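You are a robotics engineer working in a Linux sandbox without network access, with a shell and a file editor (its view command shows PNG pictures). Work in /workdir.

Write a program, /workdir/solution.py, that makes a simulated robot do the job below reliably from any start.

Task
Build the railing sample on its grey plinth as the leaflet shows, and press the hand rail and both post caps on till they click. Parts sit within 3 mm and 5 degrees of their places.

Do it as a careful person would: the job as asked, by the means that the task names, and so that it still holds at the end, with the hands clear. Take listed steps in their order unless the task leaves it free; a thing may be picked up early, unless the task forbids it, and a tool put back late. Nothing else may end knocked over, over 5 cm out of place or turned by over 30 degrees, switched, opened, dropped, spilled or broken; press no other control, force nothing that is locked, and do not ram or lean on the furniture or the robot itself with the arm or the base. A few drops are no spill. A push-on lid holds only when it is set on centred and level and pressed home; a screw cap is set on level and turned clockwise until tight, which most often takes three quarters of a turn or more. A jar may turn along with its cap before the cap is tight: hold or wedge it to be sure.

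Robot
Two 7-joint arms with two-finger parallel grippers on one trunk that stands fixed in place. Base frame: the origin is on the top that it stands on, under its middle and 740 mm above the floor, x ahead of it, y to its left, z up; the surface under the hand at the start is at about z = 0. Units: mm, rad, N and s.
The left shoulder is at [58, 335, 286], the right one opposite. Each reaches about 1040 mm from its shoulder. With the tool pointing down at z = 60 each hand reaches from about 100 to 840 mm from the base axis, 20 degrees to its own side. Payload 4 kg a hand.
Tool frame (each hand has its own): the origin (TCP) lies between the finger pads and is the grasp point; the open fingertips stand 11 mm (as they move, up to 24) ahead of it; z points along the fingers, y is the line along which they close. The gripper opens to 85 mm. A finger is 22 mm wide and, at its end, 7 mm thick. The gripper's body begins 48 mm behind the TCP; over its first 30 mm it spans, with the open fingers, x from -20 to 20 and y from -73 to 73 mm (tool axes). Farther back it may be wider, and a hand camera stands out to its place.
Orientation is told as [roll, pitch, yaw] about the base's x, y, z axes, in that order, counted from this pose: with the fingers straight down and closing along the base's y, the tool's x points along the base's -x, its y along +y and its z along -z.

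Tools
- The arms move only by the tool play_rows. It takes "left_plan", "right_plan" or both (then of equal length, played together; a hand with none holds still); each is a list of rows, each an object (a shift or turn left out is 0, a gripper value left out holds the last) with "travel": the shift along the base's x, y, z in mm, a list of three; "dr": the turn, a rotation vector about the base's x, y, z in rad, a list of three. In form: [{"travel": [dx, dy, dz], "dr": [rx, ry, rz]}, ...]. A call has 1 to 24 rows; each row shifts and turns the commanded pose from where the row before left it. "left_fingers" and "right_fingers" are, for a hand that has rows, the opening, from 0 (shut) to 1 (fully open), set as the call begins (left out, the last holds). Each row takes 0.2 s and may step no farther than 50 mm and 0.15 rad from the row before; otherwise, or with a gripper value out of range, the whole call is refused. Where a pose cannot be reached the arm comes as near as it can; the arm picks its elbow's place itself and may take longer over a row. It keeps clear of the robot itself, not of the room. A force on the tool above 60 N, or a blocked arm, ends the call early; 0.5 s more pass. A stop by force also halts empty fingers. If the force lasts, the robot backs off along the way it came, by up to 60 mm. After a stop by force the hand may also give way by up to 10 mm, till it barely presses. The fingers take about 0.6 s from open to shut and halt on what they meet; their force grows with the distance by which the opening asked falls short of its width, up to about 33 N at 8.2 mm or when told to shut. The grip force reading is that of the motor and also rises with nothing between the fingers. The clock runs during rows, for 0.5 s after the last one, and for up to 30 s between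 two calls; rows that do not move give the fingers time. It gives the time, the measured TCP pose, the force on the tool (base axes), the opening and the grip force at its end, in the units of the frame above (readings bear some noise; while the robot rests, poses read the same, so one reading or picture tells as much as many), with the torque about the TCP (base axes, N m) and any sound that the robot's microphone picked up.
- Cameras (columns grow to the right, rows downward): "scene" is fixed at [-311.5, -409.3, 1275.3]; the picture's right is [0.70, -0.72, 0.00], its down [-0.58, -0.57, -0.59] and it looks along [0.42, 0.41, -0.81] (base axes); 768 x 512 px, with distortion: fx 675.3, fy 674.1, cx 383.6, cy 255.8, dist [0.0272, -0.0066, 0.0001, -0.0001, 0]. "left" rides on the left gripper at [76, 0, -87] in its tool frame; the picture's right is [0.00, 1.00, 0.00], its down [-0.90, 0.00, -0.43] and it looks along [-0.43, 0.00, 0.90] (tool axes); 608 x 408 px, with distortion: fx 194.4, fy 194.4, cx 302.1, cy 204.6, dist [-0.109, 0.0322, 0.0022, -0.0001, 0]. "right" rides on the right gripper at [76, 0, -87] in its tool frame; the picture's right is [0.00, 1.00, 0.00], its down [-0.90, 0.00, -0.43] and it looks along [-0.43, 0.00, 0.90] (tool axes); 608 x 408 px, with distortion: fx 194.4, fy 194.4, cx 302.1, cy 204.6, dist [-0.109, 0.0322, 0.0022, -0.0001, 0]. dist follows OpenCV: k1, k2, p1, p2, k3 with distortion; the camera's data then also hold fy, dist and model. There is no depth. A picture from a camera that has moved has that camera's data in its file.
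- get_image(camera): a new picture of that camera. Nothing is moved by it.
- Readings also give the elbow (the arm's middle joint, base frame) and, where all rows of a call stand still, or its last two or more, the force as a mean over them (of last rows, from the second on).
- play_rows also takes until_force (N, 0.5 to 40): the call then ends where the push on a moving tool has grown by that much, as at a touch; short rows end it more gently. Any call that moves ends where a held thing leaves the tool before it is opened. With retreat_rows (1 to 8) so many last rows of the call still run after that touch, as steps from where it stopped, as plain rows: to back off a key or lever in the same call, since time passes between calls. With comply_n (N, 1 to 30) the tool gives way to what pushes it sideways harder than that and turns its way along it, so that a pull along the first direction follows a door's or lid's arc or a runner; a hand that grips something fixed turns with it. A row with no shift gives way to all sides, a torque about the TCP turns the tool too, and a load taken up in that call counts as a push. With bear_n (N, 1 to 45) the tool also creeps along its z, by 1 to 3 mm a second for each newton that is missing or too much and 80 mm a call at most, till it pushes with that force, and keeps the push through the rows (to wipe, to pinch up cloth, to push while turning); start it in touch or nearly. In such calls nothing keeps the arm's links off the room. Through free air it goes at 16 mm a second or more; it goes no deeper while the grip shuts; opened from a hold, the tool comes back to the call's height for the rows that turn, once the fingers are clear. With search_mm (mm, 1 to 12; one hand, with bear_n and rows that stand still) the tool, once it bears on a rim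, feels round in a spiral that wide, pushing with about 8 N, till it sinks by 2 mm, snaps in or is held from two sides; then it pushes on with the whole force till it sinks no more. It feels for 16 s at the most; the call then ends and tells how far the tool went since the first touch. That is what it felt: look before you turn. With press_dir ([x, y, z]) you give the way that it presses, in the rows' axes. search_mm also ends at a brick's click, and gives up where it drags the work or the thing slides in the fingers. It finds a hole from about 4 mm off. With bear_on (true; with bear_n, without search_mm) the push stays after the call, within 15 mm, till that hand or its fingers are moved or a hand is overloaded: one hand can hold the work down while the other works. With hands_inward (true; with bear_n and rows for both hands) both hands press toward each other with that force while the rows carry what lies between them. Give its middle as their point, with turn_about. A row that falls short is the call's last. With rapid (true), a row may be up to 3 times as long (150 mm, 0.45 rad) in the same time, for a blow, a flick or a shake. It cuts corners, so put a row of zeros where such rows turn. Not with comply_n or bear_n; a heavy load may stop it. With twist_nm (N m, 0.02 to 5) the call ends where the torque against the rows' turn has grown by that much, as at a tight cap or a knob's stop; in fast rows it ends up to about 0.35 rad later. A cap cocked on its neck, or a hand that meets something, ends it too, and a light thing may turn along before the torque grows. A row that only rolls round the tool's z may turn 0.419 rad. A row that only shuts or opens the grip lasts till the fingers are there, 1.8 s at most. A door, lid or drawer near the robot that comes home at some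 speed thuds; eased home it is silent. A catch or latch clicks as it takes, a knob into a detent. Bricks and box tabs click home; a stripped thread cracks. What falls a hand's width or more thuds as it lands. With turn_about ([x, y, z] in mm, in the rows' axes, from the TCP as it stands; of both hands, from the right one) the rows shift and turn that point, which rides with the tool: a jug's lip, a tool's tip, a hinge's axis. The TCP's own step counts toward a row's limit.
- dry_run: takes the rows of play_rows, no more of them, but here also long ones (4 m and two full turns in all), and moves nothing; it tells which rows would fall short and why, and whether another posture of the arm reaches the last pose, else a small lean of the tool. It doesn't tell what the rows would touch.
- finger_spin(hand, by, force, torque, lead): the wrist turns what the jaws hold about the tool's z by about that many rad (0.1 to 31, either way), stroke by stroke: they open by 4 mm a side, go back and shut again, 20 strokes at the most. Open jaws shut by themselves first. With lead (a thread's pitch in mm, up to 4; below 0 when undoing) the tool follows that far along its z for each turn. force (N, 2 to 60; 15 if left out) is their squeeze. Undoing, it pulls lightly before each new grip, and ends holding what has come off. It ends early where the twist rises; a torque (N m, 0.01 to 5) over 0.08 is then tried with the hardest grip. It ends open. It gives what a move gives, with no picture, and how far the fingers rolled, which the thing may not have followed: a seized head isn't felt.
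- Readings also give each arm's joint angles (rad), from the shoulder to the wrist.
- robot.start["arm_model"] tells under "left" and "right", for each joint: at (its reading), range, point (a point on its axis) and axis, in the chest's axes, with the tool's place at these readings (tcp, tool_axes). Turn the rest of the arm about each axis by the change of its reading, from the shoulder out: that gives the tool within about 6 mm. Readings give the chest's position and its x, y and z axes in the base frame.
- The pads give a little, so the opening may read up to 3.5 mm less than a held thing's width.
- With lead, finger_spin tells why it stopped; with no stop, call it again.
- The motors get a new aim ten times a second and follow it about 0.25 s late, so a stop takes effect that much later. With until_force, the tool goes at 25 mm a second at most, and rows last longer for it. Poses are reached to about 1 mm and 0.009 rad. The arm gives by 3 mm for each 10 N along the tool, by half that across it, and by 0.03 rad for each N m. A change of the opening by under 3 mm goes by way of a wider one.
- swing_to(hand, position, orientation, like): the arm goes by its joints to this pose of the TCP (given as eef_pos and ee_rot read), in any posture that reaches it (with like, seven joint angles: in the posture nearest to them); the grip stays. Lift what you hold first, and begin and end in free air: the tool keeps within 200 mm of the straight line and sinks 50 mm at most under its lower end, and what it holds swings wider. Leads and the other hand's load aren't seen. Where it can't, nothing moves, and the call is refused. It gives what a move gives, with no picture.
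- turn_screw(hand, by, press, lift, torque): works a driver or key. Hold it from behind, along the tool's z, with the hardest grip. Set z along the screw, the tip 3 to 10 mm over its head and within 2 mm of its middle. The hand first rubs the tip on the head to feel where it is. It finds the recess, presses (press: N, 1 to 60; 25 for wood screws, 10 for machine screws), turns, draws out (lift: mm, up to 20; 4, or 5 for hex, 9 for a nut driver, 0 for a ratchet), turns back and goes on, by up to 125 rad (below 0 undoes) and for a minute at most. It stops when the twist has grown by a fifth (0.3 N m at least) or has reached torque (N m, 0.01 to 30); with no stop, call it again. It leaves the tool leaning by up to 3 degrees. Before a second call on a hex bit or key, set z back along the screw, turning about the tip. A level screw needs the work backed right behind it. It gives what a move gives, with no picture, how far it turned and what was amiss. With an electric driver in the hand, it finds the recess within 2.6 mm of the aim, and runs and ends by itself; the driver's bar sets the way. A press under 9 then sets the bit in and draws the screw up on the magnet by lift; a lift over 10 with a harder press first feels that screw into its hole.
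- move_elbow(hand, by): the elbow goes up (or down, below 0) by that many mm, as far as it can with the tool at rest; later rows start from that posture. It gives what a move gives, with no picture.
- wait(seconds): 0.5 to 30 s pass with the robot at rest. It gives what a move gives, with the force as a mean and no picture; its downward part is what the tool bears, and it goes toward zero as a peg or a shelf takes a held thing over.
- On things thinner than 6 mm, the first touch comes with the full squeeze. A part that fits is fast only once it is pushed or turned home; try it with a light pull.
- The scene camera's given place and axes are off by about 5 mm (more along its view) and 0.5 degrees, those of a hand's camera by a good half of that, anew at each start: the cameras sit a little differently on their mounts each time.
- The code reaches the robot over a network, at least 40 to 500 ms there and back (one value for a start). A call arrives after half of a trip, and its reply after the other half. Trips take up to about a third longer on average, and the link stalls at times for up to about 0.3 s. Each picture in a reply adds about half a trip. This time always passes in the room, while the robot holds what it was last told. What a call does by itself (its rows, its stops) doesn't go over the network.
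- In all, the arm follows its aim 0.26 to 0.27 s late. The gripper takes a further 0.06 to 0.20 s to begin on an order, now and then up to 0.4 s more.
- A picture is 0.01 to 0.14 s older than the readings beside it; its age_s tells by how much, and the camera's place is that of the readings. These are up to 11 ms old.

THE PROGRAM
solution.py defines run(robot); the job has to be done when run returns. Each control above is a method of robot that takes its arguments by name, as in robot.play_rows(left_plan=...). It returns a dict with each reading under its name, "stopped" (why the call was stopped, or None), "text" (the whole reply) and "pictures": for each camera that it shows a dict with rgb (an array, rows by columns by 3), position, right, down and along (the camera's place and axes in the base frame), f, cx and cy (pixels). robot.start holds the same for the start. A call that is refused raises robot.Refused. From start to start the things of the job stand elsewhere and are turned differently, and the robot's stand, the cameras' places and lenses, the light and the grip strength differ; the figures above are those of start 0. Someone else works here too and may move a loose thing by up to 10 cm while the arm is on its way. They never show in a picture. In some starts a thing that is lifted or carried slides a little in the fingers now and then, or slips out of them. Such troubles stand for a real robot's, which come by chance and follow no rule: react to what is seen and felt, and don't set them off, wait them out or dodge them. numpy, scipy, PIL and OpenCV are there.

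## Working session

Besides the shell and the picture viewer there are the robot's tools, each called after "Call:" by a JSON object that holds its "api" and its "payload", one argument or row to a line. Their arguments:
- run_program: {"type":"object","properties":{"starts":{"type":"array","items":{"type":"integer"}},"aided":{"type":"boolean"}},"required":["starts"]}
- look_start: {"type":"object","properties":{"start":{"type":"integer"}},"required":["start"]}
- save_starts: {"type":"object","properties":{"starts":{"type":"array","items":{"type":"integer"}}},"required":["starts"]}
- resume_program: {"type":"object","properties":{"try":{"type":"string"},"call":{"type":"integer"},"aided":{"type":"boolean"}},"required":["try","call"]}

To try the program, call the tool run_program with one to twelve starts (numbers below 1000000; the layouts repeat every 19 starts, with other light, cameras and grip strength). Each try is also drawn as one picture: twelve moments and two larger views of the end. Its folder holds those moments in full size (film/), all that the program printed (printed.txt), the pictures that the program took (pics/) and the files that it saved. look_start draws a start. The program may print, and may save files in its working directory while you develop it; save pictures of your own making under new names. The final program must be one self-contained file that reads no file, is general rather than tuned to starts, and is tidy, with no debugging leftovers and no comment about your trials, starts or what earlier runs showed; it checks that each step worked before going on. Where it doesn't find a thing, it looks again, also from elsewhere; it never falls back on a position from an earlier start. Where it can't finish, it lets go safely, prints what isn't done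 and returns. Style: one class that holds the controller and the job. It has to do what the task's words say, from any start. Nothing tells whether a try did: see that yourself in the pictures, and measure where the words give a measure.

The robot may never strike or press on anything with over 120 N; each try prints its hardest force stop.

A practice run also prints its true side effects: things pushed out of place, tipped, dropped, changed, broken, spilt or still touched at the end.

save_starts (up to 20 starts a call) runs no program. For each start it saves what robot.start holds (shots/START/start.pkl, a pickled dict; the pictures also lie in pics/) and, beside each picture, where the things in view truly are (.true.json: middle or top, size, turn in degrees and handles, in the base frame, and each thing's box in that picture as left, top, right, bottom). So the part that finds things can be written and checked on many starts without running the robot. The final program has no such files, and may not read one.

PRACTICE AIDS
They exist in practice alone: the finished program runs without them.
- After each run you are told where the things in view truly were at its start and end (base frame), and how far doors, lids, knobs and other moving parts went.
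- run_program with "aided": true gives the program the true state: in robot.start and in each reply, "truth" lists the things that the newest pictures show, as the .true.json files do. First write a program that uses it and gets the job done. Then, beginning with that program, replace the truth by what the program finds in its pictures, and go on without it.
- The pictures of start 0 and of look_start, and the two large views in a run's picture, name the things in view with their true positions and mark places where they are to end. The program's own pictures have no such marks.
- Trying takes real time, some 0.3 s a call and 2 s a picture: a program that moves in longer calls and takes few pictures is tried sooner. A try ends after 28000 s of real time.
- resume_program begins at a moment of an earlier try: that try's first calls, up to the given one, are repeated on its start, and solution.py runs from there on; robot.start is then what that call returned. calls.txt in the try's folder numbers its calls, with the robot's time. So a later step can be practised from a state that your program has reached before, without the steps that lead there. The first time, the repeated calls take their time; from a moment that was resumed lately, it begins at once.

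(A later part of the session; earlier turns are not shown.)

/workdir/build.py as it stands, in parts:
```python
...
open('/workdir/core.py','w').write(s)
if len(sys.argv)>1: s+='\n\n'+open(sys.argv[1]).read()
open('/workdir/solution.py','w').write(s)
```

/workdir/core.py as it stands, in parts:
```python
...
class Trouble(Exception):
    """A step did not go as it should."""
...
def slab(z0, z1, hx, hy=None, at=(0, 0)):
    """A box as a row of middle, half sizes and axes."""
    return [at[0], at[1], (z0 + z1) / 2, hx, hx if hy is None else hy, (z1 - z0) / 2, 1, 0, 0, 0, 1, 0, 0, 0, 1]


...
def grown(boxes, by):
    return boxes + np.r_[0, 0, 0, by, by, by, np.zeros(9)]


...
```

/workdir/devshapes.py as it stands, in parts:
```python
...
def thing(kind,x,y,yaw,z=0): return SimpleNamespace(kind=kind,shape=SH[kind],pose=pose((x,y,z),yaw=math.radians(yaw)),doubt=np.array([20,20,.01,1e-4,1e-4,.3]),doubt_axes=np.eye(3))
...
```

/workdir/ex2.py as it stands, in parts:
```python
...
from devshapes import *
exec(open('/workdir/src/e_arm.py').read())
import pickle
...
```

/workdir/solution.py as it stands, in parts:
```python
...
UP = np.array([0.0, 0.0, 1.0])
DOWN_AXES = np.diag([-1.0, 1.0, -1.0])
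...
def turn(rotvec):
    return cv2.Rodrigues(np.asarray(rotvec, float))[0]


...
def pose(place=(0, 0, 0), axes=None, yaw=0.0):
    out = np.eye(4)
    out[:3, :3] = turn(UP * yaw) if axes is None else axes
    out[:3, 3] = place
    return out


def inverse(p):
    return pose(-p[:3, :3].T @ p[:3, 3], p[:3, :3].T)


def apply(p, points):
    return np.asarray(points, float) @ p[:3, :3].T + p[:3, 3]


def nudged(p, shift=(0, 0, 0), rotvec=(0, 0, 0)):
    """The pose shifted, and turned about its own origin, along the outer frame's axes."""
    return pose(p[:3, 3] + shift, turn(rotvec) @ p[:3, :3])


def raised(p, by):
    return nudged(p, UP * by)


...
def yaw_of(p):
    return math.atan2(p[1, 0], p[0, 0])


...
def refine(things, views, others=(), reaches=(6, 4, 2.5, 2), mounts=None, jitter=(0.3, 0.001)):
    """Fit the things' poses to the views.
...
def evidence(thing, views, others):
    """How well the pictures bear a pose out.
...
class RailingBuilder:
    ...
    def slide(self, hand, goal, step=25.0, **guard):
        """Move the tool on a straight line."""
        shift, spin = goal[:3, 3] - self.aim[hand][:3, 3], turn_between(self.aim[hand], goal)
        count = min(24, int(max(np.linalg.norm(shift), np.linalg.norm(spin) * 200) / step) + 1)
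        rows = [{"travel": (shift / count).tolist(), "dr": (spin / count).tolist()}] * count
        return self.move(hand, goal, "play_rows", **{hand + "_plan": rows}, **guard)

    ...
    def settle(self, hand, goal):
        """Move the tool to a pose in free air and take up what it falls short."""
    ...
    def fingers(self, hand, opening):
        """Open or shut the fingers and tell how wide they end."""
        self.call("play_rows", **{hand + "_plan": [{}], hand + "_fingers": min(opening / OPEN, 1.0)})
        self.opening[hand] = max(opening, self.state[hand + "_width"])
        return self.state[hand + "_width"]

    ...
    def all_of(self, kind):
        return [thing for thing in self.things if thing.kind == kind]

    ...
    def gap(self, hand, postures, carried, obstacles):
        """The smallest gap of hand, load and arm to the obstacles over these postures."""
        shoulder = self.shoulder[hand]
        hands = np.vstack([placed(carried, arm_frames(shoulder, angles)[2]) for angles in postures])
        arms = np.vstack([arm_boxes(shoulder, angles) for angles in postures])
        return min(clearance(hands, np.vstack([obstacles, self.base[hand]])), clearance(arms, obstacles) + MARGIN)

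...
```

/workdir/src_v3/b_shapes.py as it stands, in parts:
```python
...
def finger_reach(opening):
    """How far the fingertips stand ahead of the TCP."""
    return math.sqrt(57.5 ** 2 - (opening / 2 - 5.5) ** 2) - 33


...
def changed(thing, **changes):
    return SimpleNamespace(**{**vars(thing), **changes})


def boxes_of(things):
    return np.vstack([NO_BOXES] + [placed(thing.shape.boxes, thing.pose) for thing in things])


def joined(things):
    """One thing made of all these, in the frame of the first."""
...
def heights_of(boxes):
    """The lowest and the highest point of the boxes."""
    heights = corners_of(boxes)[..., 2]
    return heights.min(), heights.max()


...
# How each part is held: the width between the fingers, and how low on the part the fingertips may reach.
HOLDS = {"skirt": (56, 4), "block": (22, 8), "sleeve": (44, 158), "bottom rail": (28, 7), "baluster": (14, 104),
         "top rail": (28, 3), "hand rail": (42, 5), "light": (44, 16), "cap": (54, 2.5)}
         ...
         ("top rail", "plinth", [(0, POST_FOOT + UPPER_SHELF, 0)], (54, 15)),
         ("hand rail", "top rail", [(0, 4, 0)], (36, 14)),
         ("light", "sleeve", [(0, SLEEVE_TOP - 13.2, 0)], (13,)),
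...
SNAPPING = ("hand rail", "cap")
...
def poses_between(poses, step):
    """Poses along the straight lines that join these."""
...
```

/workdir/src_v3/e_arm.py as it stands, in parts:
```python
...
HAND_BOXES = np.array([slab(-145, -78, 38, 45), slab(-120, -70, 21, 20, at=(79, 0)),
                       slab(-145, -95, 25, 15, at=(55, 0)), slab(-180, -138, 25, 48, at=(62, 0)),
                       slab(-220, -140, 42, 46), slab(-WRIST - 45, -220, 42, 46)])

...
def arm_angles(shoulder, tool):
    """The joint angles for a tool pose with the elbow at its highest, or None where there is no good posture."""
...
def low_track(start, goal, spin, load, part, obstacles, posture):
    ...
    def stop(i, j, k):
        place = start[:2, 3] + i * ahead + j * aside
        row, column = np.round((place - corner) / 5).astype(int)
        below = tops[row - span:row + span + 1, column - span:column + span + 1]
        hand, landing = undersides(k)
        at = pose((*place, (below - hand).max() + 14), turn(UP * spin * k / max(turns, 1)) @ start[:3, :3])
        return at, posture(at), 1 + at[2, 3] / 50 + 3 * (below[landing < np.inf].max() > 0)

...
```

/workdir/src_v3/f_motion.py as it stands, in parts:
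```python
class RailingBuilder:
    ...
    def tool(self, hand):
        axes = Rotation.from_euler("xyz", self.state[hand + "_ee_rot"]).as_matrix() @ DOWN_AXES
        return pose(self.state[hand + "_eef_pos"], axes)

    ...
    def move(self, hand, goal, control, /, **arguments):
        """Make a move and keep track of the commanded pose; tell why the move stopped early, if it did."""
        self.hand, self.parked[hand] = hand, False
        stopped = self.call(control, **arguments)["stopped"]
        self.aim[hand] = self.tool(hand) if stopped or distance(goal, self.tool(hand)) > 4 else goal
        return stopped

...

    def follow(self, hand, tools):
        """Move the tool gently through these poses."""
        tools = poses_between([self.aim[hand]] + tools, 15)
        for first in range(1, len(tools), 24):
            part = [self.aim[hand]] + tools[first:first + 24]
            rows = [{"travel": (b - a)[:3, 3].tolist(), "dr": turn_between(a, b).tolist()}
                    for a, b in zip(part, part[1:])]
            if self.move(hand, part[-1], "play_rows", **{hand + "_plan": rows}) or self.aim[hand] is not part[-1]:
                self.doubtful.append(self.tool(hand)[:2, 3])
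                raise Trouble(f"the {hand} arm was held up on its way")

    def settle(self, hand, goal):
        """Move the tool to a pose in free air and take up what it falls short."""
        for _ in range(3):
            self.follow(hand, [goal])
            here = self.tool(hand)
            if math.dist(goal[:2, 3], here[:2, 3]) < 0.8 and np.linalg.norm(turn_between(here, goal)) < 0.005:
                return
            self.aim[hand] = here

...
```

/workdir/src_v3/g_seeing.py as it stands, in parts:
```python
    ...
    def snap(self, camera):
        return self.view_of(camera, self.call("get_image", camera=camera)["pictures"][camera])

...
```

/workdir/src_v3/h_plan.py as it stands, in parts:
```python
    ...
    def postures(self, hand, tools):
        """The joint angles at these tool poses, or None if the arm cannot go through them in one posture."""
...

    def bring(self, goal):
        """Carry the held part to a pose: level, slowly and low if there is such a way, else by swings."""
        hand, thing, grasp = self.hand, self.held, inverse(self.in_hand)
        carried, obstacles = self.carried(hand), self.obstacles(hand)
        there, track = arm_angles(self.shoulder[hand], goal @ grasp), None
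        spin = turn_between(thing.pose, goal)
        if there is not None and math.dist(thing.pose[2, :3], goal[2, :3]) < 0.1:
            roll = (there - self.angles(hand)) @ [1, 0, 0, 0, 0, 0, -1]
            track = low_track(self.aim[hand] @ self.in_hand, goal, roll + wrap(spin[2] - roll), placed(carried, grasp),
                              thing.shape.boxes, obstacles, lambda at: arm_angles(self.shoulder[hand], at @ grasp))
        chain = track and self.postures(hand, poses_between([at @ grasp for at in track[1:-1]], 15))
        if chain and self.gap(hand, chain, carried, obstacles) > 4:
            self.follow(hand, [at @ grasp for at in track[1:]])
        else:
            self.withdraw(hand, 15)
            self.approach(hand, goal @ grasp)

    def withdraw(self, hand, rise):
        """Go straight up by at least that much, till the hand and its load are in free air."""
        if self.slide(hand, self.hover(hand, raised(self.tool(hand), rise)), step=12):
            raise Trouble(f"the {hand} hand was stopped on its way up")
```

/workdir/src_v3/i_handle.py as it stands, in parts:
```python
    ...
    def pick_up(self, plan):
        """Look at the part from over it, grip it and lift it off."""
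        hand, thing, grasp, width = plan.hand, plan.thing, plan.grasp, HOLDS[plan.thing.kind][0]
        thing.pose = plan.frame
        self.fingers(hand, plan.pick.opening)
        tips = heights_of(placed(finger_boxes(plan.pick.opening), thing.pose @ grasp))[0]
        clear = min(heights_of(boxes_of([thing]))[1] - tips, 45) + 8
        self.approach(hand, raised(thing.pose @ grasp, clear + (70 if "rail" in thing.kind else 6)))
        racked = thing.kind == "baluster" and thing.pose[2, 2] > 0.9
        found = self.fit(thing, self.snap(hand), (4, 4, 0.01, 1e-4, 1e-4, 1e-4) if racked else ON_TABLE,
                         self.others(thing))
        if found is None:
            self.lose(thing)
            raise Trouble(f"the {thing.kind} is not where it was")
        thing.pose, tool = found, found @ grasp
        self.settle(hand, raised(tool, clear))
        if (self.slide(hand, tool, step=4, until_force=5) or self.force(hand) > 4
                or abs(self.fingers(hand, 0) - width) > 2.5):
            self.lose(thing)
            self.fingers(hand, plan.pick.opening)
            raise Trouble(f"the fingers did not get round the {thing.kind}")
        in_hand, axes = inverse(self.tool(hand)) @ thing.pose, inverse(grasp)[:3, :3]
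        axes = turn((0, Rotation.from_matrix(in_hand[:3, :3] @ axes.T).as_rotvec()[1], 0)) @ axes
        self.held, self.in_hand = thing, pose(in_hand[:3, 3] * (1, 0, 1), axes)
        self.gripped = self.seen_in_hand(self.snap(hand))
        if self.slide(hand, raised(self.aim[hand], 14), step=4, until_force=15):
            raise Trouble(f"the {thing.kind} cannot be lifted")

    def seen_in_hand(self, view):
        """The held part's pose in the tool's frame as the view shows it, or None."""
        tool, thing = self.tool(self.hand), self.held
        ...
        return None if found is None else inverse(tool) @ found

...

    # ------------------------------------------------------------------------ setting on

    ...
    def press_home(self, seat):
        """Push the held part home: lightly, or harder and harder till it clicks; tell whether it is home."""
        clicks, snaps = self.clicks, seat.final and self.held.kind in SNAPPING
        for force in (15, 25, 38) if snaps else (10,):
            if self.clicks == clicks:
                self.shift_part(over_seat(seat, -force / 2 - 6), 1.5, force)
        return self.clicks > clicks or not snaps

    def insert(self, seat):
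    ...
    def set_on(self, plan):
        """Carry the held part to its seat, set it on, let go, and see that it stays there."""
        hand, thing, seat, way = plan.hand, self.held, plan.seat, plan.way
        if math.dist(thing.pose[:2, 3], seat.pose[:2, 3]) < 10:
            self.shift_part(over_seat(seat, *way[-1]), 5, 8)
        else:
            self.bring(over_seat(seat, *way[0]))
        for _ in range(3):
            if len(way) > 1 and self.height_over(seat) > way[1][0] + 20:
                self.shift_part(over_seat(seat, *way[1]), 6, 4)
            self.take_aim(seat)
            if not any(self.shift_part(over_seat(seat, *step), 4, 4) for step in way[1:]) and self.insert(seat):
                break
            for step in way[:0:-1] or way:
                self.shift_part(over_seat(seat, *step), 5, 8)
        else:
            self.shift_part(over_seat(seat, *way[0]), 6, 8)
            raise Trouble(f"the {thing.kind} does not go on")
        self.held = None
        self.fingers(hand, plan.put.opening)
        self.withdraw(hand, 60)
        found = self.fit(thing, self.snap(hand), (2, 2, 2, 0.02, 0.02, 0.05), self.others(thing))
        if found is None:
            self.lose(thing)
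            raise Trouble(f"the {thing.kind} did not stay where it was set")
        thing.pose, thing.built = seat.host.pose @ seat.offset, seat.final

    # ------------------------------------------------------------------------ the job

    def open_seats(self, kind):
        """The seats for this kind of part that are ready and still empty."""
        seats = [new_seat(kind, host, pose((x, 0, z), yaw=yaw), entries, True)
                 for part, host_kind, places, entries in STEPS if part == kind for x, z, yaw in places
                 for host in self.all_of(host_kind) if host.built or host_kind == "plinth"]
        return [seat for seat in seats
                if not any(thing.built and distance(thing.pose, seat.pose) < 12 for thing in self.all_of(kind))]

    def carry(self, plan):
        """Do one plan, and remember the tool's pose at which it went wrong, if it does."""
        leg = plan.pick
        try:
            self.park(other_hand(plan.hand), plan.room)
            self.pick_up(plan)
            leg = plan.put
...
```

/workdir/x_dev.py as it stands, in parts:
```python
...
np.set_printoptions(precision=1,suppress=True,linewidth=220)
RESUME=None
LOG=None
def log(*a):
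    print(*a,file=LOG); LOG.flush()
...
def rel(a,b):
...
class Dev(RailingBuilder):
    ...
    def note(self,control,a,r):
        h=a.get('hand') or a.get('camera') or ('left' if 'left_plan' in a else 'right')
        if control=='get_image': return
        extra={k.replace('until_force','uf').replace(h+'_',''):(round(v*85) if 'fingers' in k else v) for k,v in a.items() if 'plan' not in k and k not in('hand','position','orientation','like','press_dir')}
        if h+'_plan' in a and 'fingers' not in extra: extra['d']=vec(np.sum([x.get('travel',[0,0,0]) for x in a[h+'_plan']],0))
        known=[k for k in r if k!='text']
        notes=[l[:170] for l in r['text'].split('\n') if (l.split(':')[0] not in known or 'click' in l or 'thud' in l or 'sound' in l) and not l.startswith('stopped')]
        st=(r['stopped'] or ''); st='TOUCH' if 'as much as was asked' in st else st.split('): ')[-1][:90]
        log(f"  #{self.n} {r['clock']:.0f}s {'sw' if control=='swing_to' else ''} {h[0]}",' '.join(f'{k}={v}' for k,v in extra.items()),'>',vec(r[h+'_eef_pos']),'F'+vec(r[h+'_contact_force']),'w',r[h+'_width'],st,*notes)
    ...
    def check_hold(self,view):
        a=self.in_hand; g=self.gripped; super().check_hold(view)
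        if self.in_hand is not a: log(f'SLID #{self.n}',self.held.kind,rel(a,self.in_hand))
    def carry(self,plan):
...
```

View /workdir/v/m.png

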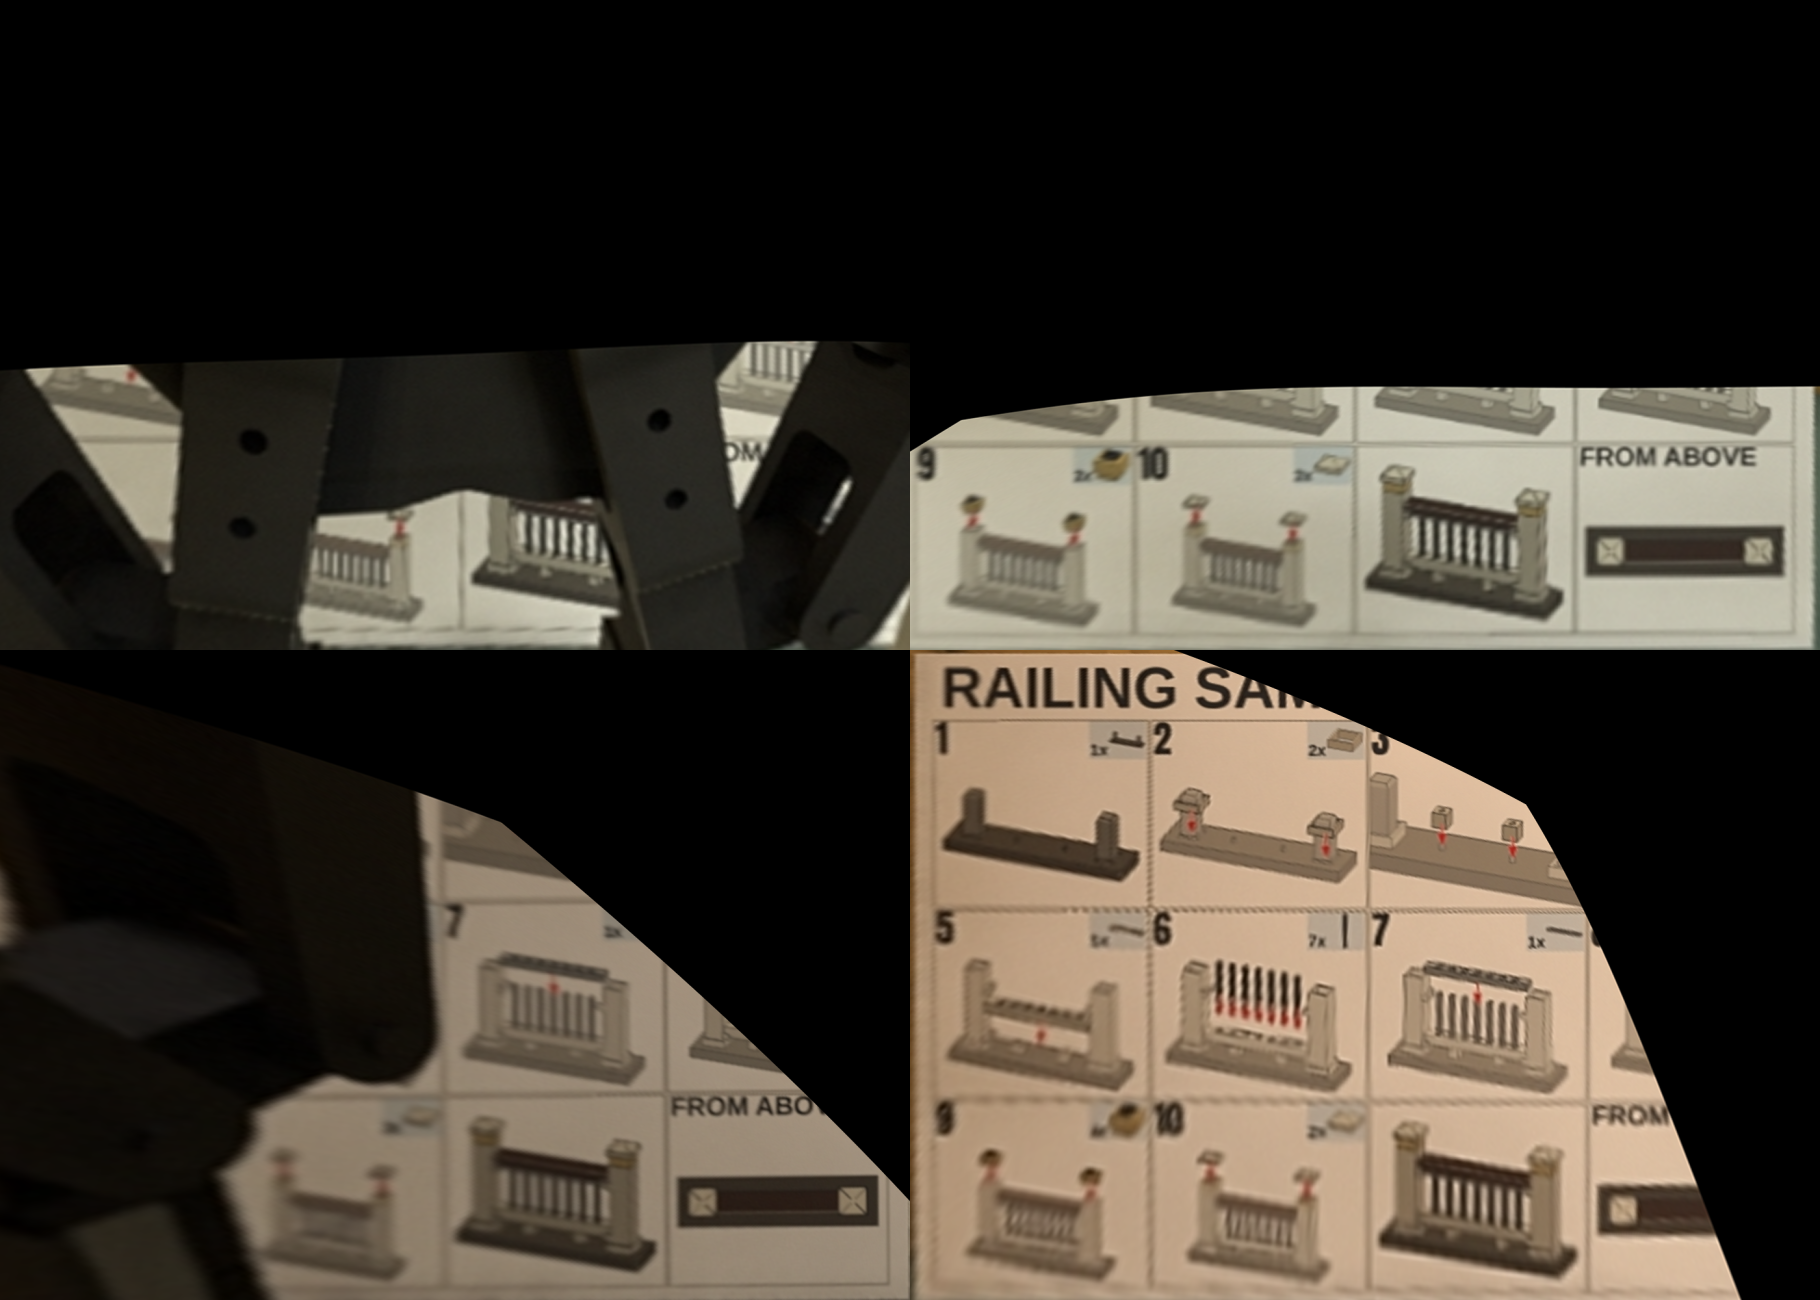

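```bash
cd /workdir && python - <<'EOF'
import re
def sub(f,a,b,n=1):
    s=open(f).read(); assert s.count(a)>=1,(f,a); assert n!=1 or s.count(a)==1,(f,a,s.count(a)); open(f,'w').write(s.replace(a,b))
sub('src/e_arm.py','''slab(-145, -95, 25, 15, at=(55, 0)), slab(-180, -138, 25, 48, at=(62, 0)),
''','''slab(-145, -95, 25, 15, at=(55, 0)), slab(-170, -128, 25, 48, at=(62, 0)),
                       slab(-124, -75, 12, 20, at=(-47, 0)),
''')
sub('src/e_arm.py','(below - hand).max() + 14','(below - hand).max() + 20')
sub('src/f_motion.py','''    def follow(self, hand, tools):
        """Move the tool gently through these poses."""
''','''    def follow(self, hand, tools, **guard):
        """Move the tool gently through these poses, as far as they are in reach; tell whether all were."""
''')
sub('src/f_motion.py','''            if self.move(hand, part[-1], "play_rows", **{hand + "_plan": rows}) or self.aim[hand] is not part[-1]:
                self.doubtful.append(self.tool(hand)[:2, 3])
                raise Trouble(f"the {hand} arm was held up on its way")
''','''            if len(rows) > 2 and "fall short" in self.robot.dry_run(**{hand + "_plan": rows})["text"]:
                return False
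            if self.move(hand, part[-1], "play_rows", **{hand + "_plan": rows}, **guard):
                self.doubtful.append(self.tool(hand)[:2, 3])
                raise Trouble(f"the {hand} arm was held up on its way")
            if self.aim[hand] is not part[-1]:
                return False
        return True
''')
sub('src/f_motion.py','''            self.follow(hand, [goal])
            here = self.tool(hand)
''','''            if not self.follow(hand, [goal], until_force=6):
                raise Trouble(f"the place is out of the {hand} arm's reach")
            here = self.tool(hand)
''')
sub('src/i_handle.py','''                              thing.shape.boxes, obstacles, lambda at: arm_angles(self.shoulder[hand], at @ grasp))''',
'''                              thing.shape.boxes, np.vstack([obstacles, grown(self.base[hand], 15)]),
                              lambda at: arm_angles(self.shoulder[hand], at @ grasp))''') if False else None
sub('src/h_plan.py','''                              thing.shape.boxes, obstacles, lambda at: arm_angles(self.shoulder[hand], at @ grasp))''',
'''                              thing.shape.boxes, np.vstack([obstacles, grown(self.base[hand], 12)]),
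                              lambda at: arm_angles(self.shoulder[hand], at @ grasp))''') if 'def bring' in open('src/h_plan.py').read() else None
EOF
grep -n "def " src/h_plan.py src/i_handle.py src/g_seeing.py | cut -c1-110
```

```text
src/h_plan.py:4:    def postures(self, hand, tools):
src/h_plan.py:13:    def leg(self, hand, tools):
src/h_plan.py:24:    def finger_room(self, hand, leg, thing):
src/h_plan.py:36:    def options(self, hand, things, seats):
src/h_plan.py:61:    def plan(self, things, seats):
src/h_plan.py:80:    def spare_seats(self, thing, near):
src/h_plan.py:99:    def plan_stopover(self, things, seats):
src/h_plan.py:114:    def plan_put_down(self):
src/h_plan.py:128:    def hover(self, hand, tool):
src/h_plan.py:141:    def approach(self, hand, tool):
src/h_plan.py:151:    def bring(self, goal):
src/h_plan.py:169:    def withdraw(self, hand, rise):
src/i_handle.py:4:    def pick_up(self, plan):
src/i_handle.py:32:    def seen_in_hand(self, view):
src/i_handle.py:38:    def check_hold(self, view):
src/i_handle.py:49:    def take_aim(self, seat):
src/i_handle.py:61:    def shift_part(self, goal, step, force):
src/i_handle.py:65:    def height_over(self, seat):
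src/i_handle.py:68:    def lower(self, seat):
src/i_handle.py:75:    def probe(self, seat):
src/i_handle.py:88:    def press_home(self, seat):
src/i_handle.py:96:    def insert(self, seat):
src/i_handle.py:108:    def set_on(self, plan):
src/i_handle.py:137:    def open_seats(self, kind):
src/i_handle.py:145:    def carry(self, plan):
src/i_handle.py:157:    def recover(self):
src/i_handle.py:168:    def add_part(self, kind):
src/i_handle.py:178:    def build(self):
src/g_seeing.py:4:    def view_of(self, name, picture):
src/g_seeing.py:19:    def snap(self, camera):
src/g_seeing.py:22:    def overlook(self, hand, spot, roll, height):
src/g_seeing.py:37:    def sweep(self, middle, columns, height):
src/g_seeing.py:55:    def guesses(self, kind, maps_at, area, count, fallen):
src/g_seeing.py:73:    def weigh(self, thing, views):
src/g_seeing.py:79:    def find(self, kinds, views, area, least=0.45, fallen=False):
src/g_seeing.py:97:    def calibrate(self, views, reaches=(4, 3, 2)):
src/g_seeing.py:102:    def missing(self):
src/g_seeing.py:105:    def all_found(self):
src/g_seeing.py:108:    def survey(self):
src/g_seeing.py:133:    def lose(self, thing, since=None):
src/g_seeing.py:139:    def look_again(self):
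src/g_seeing.py:163:    def visit(self, hand, stations):
src/g_seeing.py:178:    def fit(self, thing, view, doubt, others, axes=np.eye(3), reaches=(6, 4, 2.5, 2)):
src/g_seeing.py:191:    def follow_build(self, view):
```

```bash
cd /workdir && python - <<'EOF'
def sub(f,a,b):
    s=open(f).read(); assert s.count(a)==1,(f,a,s.count(a)); open(f,'w').write(s.replace(a,b))
def between(f,a,z,b):
    s=open(f).read(); i=s.index(a); j=s.index(z,i) if z else len(s); open(f,'w').write(s[:i]+b+s[j:])
sub('src/h_plan.py','''        if chain and self.gap(hand, chain, carried, obstacles) > 4:
            self.follow(hand, [at @ grasp for at in track[1:]])
        else:
''','''        if not (chain and self.gap(hand, chain, carried, obstacles) > 4
                and self.follow(hand, [at @ grasp for at in track[1:]])):
''')
between('src/g_seeing.py','    def fit(self','','''    def sight(self, thing, others, view=None):
        """A fresh view that shows enough of a thing; the hand steps aside for it if need be."""
        hand, start = self.hand, self.aim[self.hand]
        carried, obstacles = self.carried(hand), self.obstacles(hand)
        view = view or self.snap(hand)
        for step in ((0, 70, -20), (0, -70, -20), (-60, 0, -20), (60, 0, -20), (0, 0, -70)):
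            if evidence(thing, [view], others).seen > 12:
                break
            path = [raised(start, 20), nudged(start, np.r_[(start[:3, :3] @ step)[:2], -step[2]])]
            chain = self.postures(hand, poses_between(path, 15))
            if chain and self.gap(hand, chain, carried, obstacles) > 8 and self.follow(hand, path):
                view = self.snap(hand)
                self.follow(hand, [path[0], start])
        return view

    def fit(self, thing, view, doubt, others, axes=np.eye(3), reaches=(6, 4, 2.5, 2), starts=None):
        """The pose of a thing in a fresh view, or None if the view does not show it about where it should be."""
        starts = starts or [nudged(thing.pose, side * 4 * axes[:, k])
                            for k in range(3) if doubt[k] >= 4 for side in (-1, 1)]
        best, highest = None, 0.4
        for start in [thing.pose] + starts:
            trial = changed(thing, pose=start, doubt=np.array(doubt), doubt_axes=axes)
            refine([trial], [view], others, reaches)
            proof = evidence(trial, [view], others)
            merit = proof.support - proof.gaps - 0.04 * (start is not thing.pose)
            if merit > highest and proof.seen > 4:
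                best, highest = trial.pose, merit
        return best

    def built(self):
        """The plinth and all that is built on it."""
        return self.all_of("plinth") + [thing for thing in self.things if thing.built]

    def shift_build(self, plinth_pose):
        change = plinth_pose @ inverse(self.built()[0].pose)
        for thing in self.built():
            thing.pose = change @ thing.pose

    def follow_build(self, view):
        """See where the plinth stands now."""
        whole, others = joined(self.built()), self.others(*self.built())
        found = self.fit(whole, self.sight(whole, others, view), (4, 4, 0.3, 0.001, 0.001, 0.02), others)
        if found is None:
            self.doubtful.append(whole.pose[:2, 3])
            raise Trouble("the plinth is not where it was")
        self.shift_build(found)
''')
between('src/i_handle.py','    def seen_in_hand','    # ------------------------------------------------------------------------ setting on','''    def seen_in_hand(self, view, drops=(), swivels=()):
        """The held part's pose in the tool's frame as the view shows it, or None."""
        tool, thing = self.tool(self.hand), self.held
        starts = [raised(thing.pose, -drop) for drop in drops]
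        starts += [tool @ pose(axes=turn((0, angle, 0))) @ self.in_hand for angle in swivels]
        found = self.fit(thing, view, (4, 0.5, 4, 0.01, 0.15, 0.01), self.others(thing), tool[:3, :3], starts=starts)
        return None if found is None else inverse(tool) @ found

    def check_hold(self, view):
        """Tell whether the part has slid in the fingers since it was last seen there, and allow for it."""
        tool, thing, before = self.tool(self.hand), self.held, self.gripped
        now = self.seen_in_hand(view, (-8, -4, 3, 6, 9, 12, 15, 18, 22), (-0.3, -0.2, -0.1, 0.1, 0.2, 0.3))
        if now is None:
            return False
        old, new = (evidence(changed(thing, pose=tool @ at), [view], self.others(thing)) for at in (before, now))
        if new.support < old.support + 0.1:
            return False
        self.in_hand, self.gripped = now @ inverse(before) @ self.in_hand, now
        thing.pose = tool @ self.in_hand
        return True

''')
sub('src/i_handle.py','''        self.gripped = self.seen_in_hand(self.snap(hand))
''','''        seen = self.seen_in_hand(self.snap(hand))
        self.gripped = self.in_hand if seen is None else seen
''')
sub('src/i_handle.py','''        found = self.fit(thing, self.snap(hand), (2, 2, 2, 0.02, 0.02, 0.05), self.others(thing))
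''','''        found = self.fit(thing, self.sight(thing, self.others(thing)), (2, 2, 2, 0.02, 0.02, 0.05), self.others(thing))
''')
sub('src/i_handle.py','for force in (15, 25, 38) if snaps else (10,):','for force in (12, 22) if snaps else (10,):')
sub('src/i_handle.py','''        return self.clicks > clicks or not snaps
''','''        return True
''')
sub('src/i_handle.py','''        thing.pose, thing.built = seat.host.pose @ seat.offset, seat.final
''','''        thing.pose, thing.built = seat.host.pose @ seat.offset, seat.final
        if seat.final and thing.kind in SNAPPING:
            self.press_on(thing)

    def press_on(self, thing):
        hand = self.hand
        top = heights_of(boxes_of([thing]))[1]
        yaw = yaw_of(self.aim[hand] @ pose(axes=DOWN_AXES))
        for x in (0, -70, 70) if "rail" in thing.kind else (0,):
            tool = pose(apply(thing.pose, (x, 0, 0)) * (1, 1, 0) + UP * (top + finger_reach(0)), turn(UP * yaw) @ DOWN_AXES)
            self.settle(hand, raised(tool, 25))
            self.fingers(hand, 0)
            self.slide(hand, raised(tool, -5), 2, until_force=3)
            for force in (15, 25, 40):
                self.slide(hand, raised(tool, -25), 1.5, until_force=force)
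            self.slide(hand, raised(tool, 25), 5)
        self.withdraw(hand, 40)
''')
sub('src/b_shapes.py','"sleeve": (44, 158), "bottom rail": (28, 7), "baluster": (14, 104)','"sleeve": (44, 156), "bottom rail": (28, 6), "baluster": (14, 93)')
sub('src/b_shapes.py','[(0, 4, 0)], (36, 14))','[(0, 8, 0)], (32, 10))')
sub('x_dev.py',"or 'click' in l or 'thud' in l or 'sound' in l)","or 'click' in l or 'heard' in l or 'sound' in l)")
sub('x_dev.py',"""a=self.in_hand; g=self.gripped; super().check_hold(view)
        if self.in_hand is not a: log(f'SLID #{self.n}',self.held.kind,rel(a,self.in_hand))""","""a=self.in_hand; r=super().check_hold(view)
        if r: log(f'SLID #{self.n}',self.held.kind,rel(a,self.in_hand))
        return r""")
sub('x_dev.py',"RESUME=None","RESUME=os.environ.get('X','@RESUME@').strip('@').replace('RESUME','')")
sub('build.py',"open(sys.argv[1]).read()","open(sys.argv[1]).read().replace('@RESUME@','/workdir/runs/'+sys.argv[2] if len(sys.argv)>2 else '')")
sub('x_dev.py',"RESUME=os.environ.get('X','@RESUME@').strip('@').replace('RESUME','')","RESUME='@RESUME@'")
EOF
python build.py x_dev.py 015_start7/state_367.pkl; grep -n "^RESUME" solution.py; sed -n '364,369p' runs/015_start7/calls.txt
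```

```text
1686:RESUME='/workdir/runs/015_start7/state_367.pkl'
364 716.4 s play_rows
365 717.4 s play_rows
366 719.1 s play_rows
367 719.2 s get_image
368 720.5 s play_rows
369 723.4 s swing_to
```

Call:
{"api": "resume_program", "payload": {
  "try": "015_start7",
  "call": 367
}}

```text
start 7: the program ran to its end; ended at 1048 s after 174 calls; force stops 0; side effects: none; picture: runs/017_start7/film.png
truly, at the start (base frame, mm): post skirt middle [258.0, 113.0, 9.0], turned -80.0 degrees; post sleeve middle [607.0, -251.0, 95.0], turned 164.0 degrees; foot block middle [517.0, -133.0, 12.0], turned -71.0 degrees; amber post light middle [241.0, -70.0, 21.0], turned 180.0 degrees; post skirt middle [503.0, -22.0, 9.0], turned -21.0 degrees; post sleeve middle [635.0, -392.0, 95.0], turned -21.0 degrees; foot block middle [256.0, -225.0, 12.0], turned -118.0 degrees; amber post light middle [186.0, -215.0, 21.0], turned -168.0 degrees; thick bottom rail middle [383.0, 220.0, 14.0], turned 8.0 degrees; silver top rail middle [390.0, 323.0, 9.0], turned 0.0 degrees; black baluster middle [267.0, -379.0, 71.0], turned -88.0 degrees; black baluster middle [303.0, -377.0, 71.0], turned -88.0 degrees; black baluster middle [339.0, -376.0, 71.0], turned -88.0 degrees; black baluster middle [375.0, -374.0, 71.0], turned -88.0 degrees; black baluster middle [411.0, -373.0, 71.0], turned -88.0 degrees; black baluster middle [447.0, -371.0, 71.0], turned -88.0 degrees
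truly, at the end (base frame, mm): post skirt middle [387.0, -180.0, 37.0], turned 180.0 degrees; post sleeve middle [387.0, 113.0, 127.0], turned -90.0 degrees; foot block middle [387.0, -85.0, 40.0], turned -90.0 degrees; amber post light middle [388.0, 121.0, 231.0], turned -180.0 degrees; post skirt middle [387.0, 120.0, 37.0], turned 0.0 degrees; post sleeve middle [387.0, -173.0, 127.0], turned 90.0 degrees; foot block middle [387.0, 25.0, 40.0], turned -180.0 degrees; amber post light middle [388.0, -180.0, 231.0], turned -180.0 degrees; thick bottom rail middle [387.0, -30.0, 65.0], turned -90.0 degrees; black baluster middle [387.0, 32.0, 120.0], turned -7.0 degrees; black baluster middle [387.0, 1.0, 120.0], turned 5.0 degrees; black baluster middle [387.0, -30.0, 120.0], turned 4.0 degrees; black baluster middle [387.0, -61.0, 120.0], turned -37.0 degrees; black baluster middle [387.0, -92.0, 120.0], turned -22.0 degrees; black baluster middle [387.0, -124.0, 120.0], turned -28.0 degrees; post cap middle [388.0, -180.0, 257.0], turned -90.0 degrees
built 20 cpu 19
```

```bash
cd /workdir; grep -v " sw " runs/017_start7/log.txt | awk '/SWINGCARRY hand|#1[5-9] |#[2-6][0-9] |INSERT|PICK|SLID|PROBE|heard|TROUBLE/' | cut -c1-170 | head -80
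```

```text
PICK #367 hand rail left (295.6 403.0 -0.0) pitch -0.2 open 58 58 to (387.1 -30.0 176.8) cost 2.0 cpu 2
SWINGCARRY hand rail
  #391 770s  l uf=5 d=(0.0 0.0 -21.0) > (387.7 -33.2 206.1) F(-1.4 0.3 -0.1) w 42.0 TOUCH heard: snap
INSERT #393 hand rail True (1.1 -0.4 -0.8)(-0.2 0.0 0.2) clicks 0
PICK #423 light left (239.8 -70.7 -0.0) pitch 0.0 open 60 60 to (387.8 119.9 209.2) cost 0.4 cpu 5
INSERT #439 light True (-0.4 -0.2 1.1)(0.1 0.0 -0.1) clicks 0
PICK #442 light right (184.7 -215.3 0.0) pitch -0.4 open 60 60 to (387.3 -180.7 209.3) cost 4.3 cpu 7
INSERT #460 light True (-0.2 -0.1 0.9)(0.2 0.1 0.2) clicks 0
PICK #463 cap right (150.8 -86.1 -0.0) pitch -0.2 open 70 70 to (386.8 -180.4 242.8) cost 2.0 cpu 13
  #477 949s  r uf=5 d=(0.0 0.0 -19.0) > (387.6 -178.0 269.5) F(0.2 -0.4 0.7) w 54.1 TOUCH heard: snap
INSERT #479 cap True (-0.2 0.1 1.4)(-0.2 -0.0 0.1) clicks 0
PICK #492 cap left (129.0 221.0 0.0) pitch -0.6 open 70 70 to (387.8 119.3 242.6) cost 5.6 cpu 16
SLID #506 cap (1.7 -0.2 -0.4)(-0.1 0.5 0.3)
  #509 1019s  l uf=5 d=(0.0 0.0 -19.0) > (388.1 127.6 269.9) F(-0.6 -0.7 0.6) w 53.8 TOUCH heard: snap
INSERT #511 cap True (1.6 0.5 1.0)(0.1 -0.2 -0.2) clicks 0
```

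View /workdir/runs/017_start7/film.png

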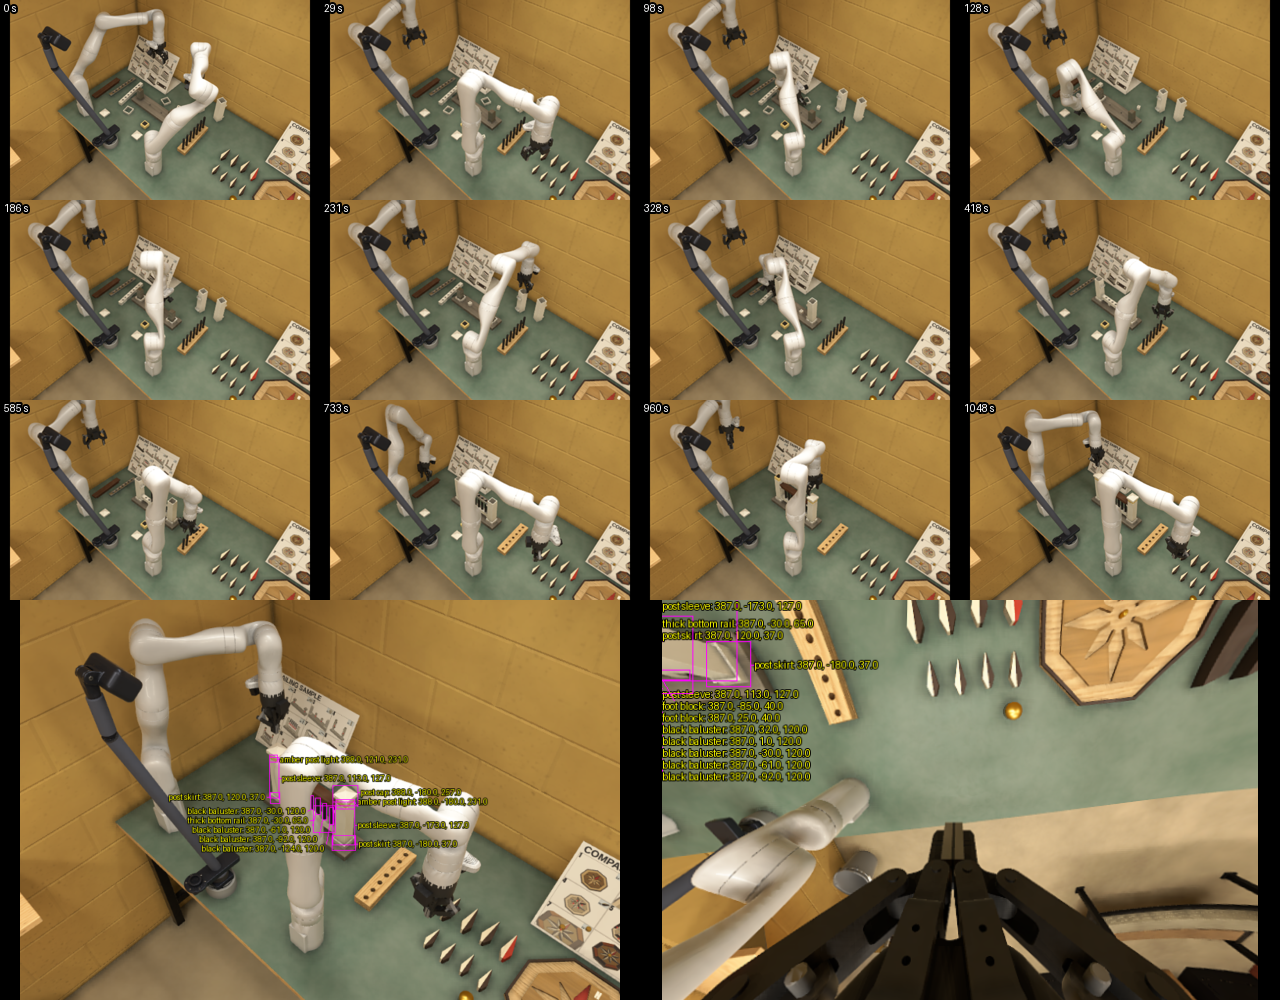

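```bash
cd /workdir && sed -n '/#384 /,/#408 /p' runs/017_start7/log.txt | cut -c1-130; sed -n '/#434 /,/#442 /p' runs/017_start7/log.txt | cut -c1-130; sed -n '/#474 /,/#491 /p' runs/017_start7/log.txt | cut -c1-130
```

```text
  #434 866s  l d=(114.8 24.9 69.2) > (389.2 119.2 278.9) F(-0.6 0.4 -0.9) w 44.3 
  #435 fit light (-1.4 -0.3 -0.3)(-0.1 1.0 -0.3) sup 0.76 gaps 0.00 seen 99
  #435 fit plinth (-0.6 0.1 -0.1)(-0.1 -0.0 0.2) sup 0.81 gaps 0.00 seen 129
  #435 fit sleeve (0.2 -0.0 0.0)(0.0 0.0 0.0) sup 0.95 gaps 0.00 seen 26
  #436 868s  l uf=6 d=(-0.9 -0.8 -13.1) > (387.9 117.7 266.0) F(-0.6 0.3 0.2) w 44.3 
  #437 869s  l uf=6 d=(-0.8 1.3 0.2) > (387.3 119.2 267.0) F(-0.2 -1.1 -0.3) w 44.3 
  #438 872s  l uf=5 d=(0.0 0.0 -24.0) > (387.0 119.9 249.2) F(0.1 0.6 0.4) w 44.3 TOUCH
  #439 874s  l uf=10 d=(0.1 -0.9 -12.0) > (386.9 119.4 249.3) F(0.2 0.4 -0.1) w 44.3 TOUCH
INSERT #439 light True (-0.4 -0.2 1.1)(0.1 0.0 -0.1) clicks 0
  #440 875s  l fingers=60 > (386.3 118.8 249.1) F(-0.2 0.4 0.3) w 60.1 
  #441 876s  l d=(-0.6 -0.6 59.8) > (384.8 118.9 309.2) F(-0.1 0.4 -0.3) w 60.1 
  #442 fit light (-1.6 -0.5 -1.2)(0.1 0.3 0.1) sup 0.92 gaps 0.00 seen 82
  #474 944s  r d=(100.0 -39.5 35.2) > (386.3 -177.0 293.7) F(0.1 0.0 -1.5) w 54.1 
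  #475 fit cap (-0.6 -0.3 0.1)(0.1 0.4 -0.0) sup 0.83 gaps 0.00 seen 85
  #475 fit plinth (0.0 -0.6 -0.1)(-0.0 -0.0 0.1) sup 0.76 gaps 0.00 seen 138
  #475 fit light (0.1 -0.0 0.0)(0.0 -0.0 -0.0) sup 0.62 gaps 0.00 seen 38
  #476 946s  r uf=6 d=(0.8 0.1 -13.1) > (387.5 -176.7 280.2) F(-0.1 -0.5 -0.7) w 54.1 
  #477 949s  r uf=5 d=(0.0 0.0 -19.0) > (387.6 -178.0 269.5) F(0.2 -0.4 0.7) w 54.1 TOUCH heard: snap
  #478 951s  r uf=12 d=(0.1 1.0 -13.5) > (387.6 -177.6 269.5) F(0.6 -0.6 0.0) w 54.1 TOUCH
  #479 953s  r uf=22 d=(0.1 0.6 -18.5) > (387.5 -177.2 269.4) F(-0.6 0.0 1.1) w 54.1 TOUCH
INSERT #479 cap True (-0.2 0.1 1.4)(-0.2 -0.0 0.1) clicks 0
  #480 954s  r fingers=70 > (386.9 -178.1 269.4) F(-0.5 -0.9 -0.4) w 70.1 
  #481 956s  r d=(-0.6 -0.9 60.0) > (386.5 -178.4 330.1) F(-0.9 0.5 -0.4) w 70.1 
  #482 fit cap (-0.5 0.0 -0.0)(1.3 0.8 -0.2) sup 0.81 gaps 0.00 seen 81
  #483 958s  r uf=6 d=(0.7 -2.2 -11.9) > (387.7 -180.8 316.9) F(0.0 0.1 -0.1) w 70.1 
  #484 959s  r uf=6 d=(-0.1 0.5 0.6) > (386.9 -180.0 317.1) F(-0.4 0.1 -1.0) w 70.1 
  #485 960s  r uf=6 d=(0.7 -0.3 0.4) > (388.6 -180.8 318.2) F(1.5 -0.6 0.3) w 70.1 
  #486 961s  r fingers=0 > (388.8 -181.0 318.2) F(-0.4 -0.3 0.1) w 0.1 
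  #487 965s  r uf=3 d=(-1.0 0.5 -30.7) > (386.2 -180.9 293.1) F(0.7 -0.6 1.1) w 0.1 TOUCH
  #488 967s  r uf=15 d=(1.4 0.6 -25.6) > (386.6 -180.8 293.1) F(-0.7 0.5 1.7) w 0.1 TOUCH
  #489 970s  r uf=25 d=(1.0 0.5 -25.6) > (386.8 -180.8 293.0) F(0.4 0.0 0.4) w 0.1 TOUCH
  #490 974s  r uf=40 d=(0.8 0.5 -25.5) > (387.6 -180.4 292.8) F(0.3 0.4 1.7) w 0.1 TOUCH
  #491 975s  r d=(-0.0 0.1 24.7) > (385.8 -180.5 316.7) F(-0.4 -0.4 0.0) w 0.1 
```

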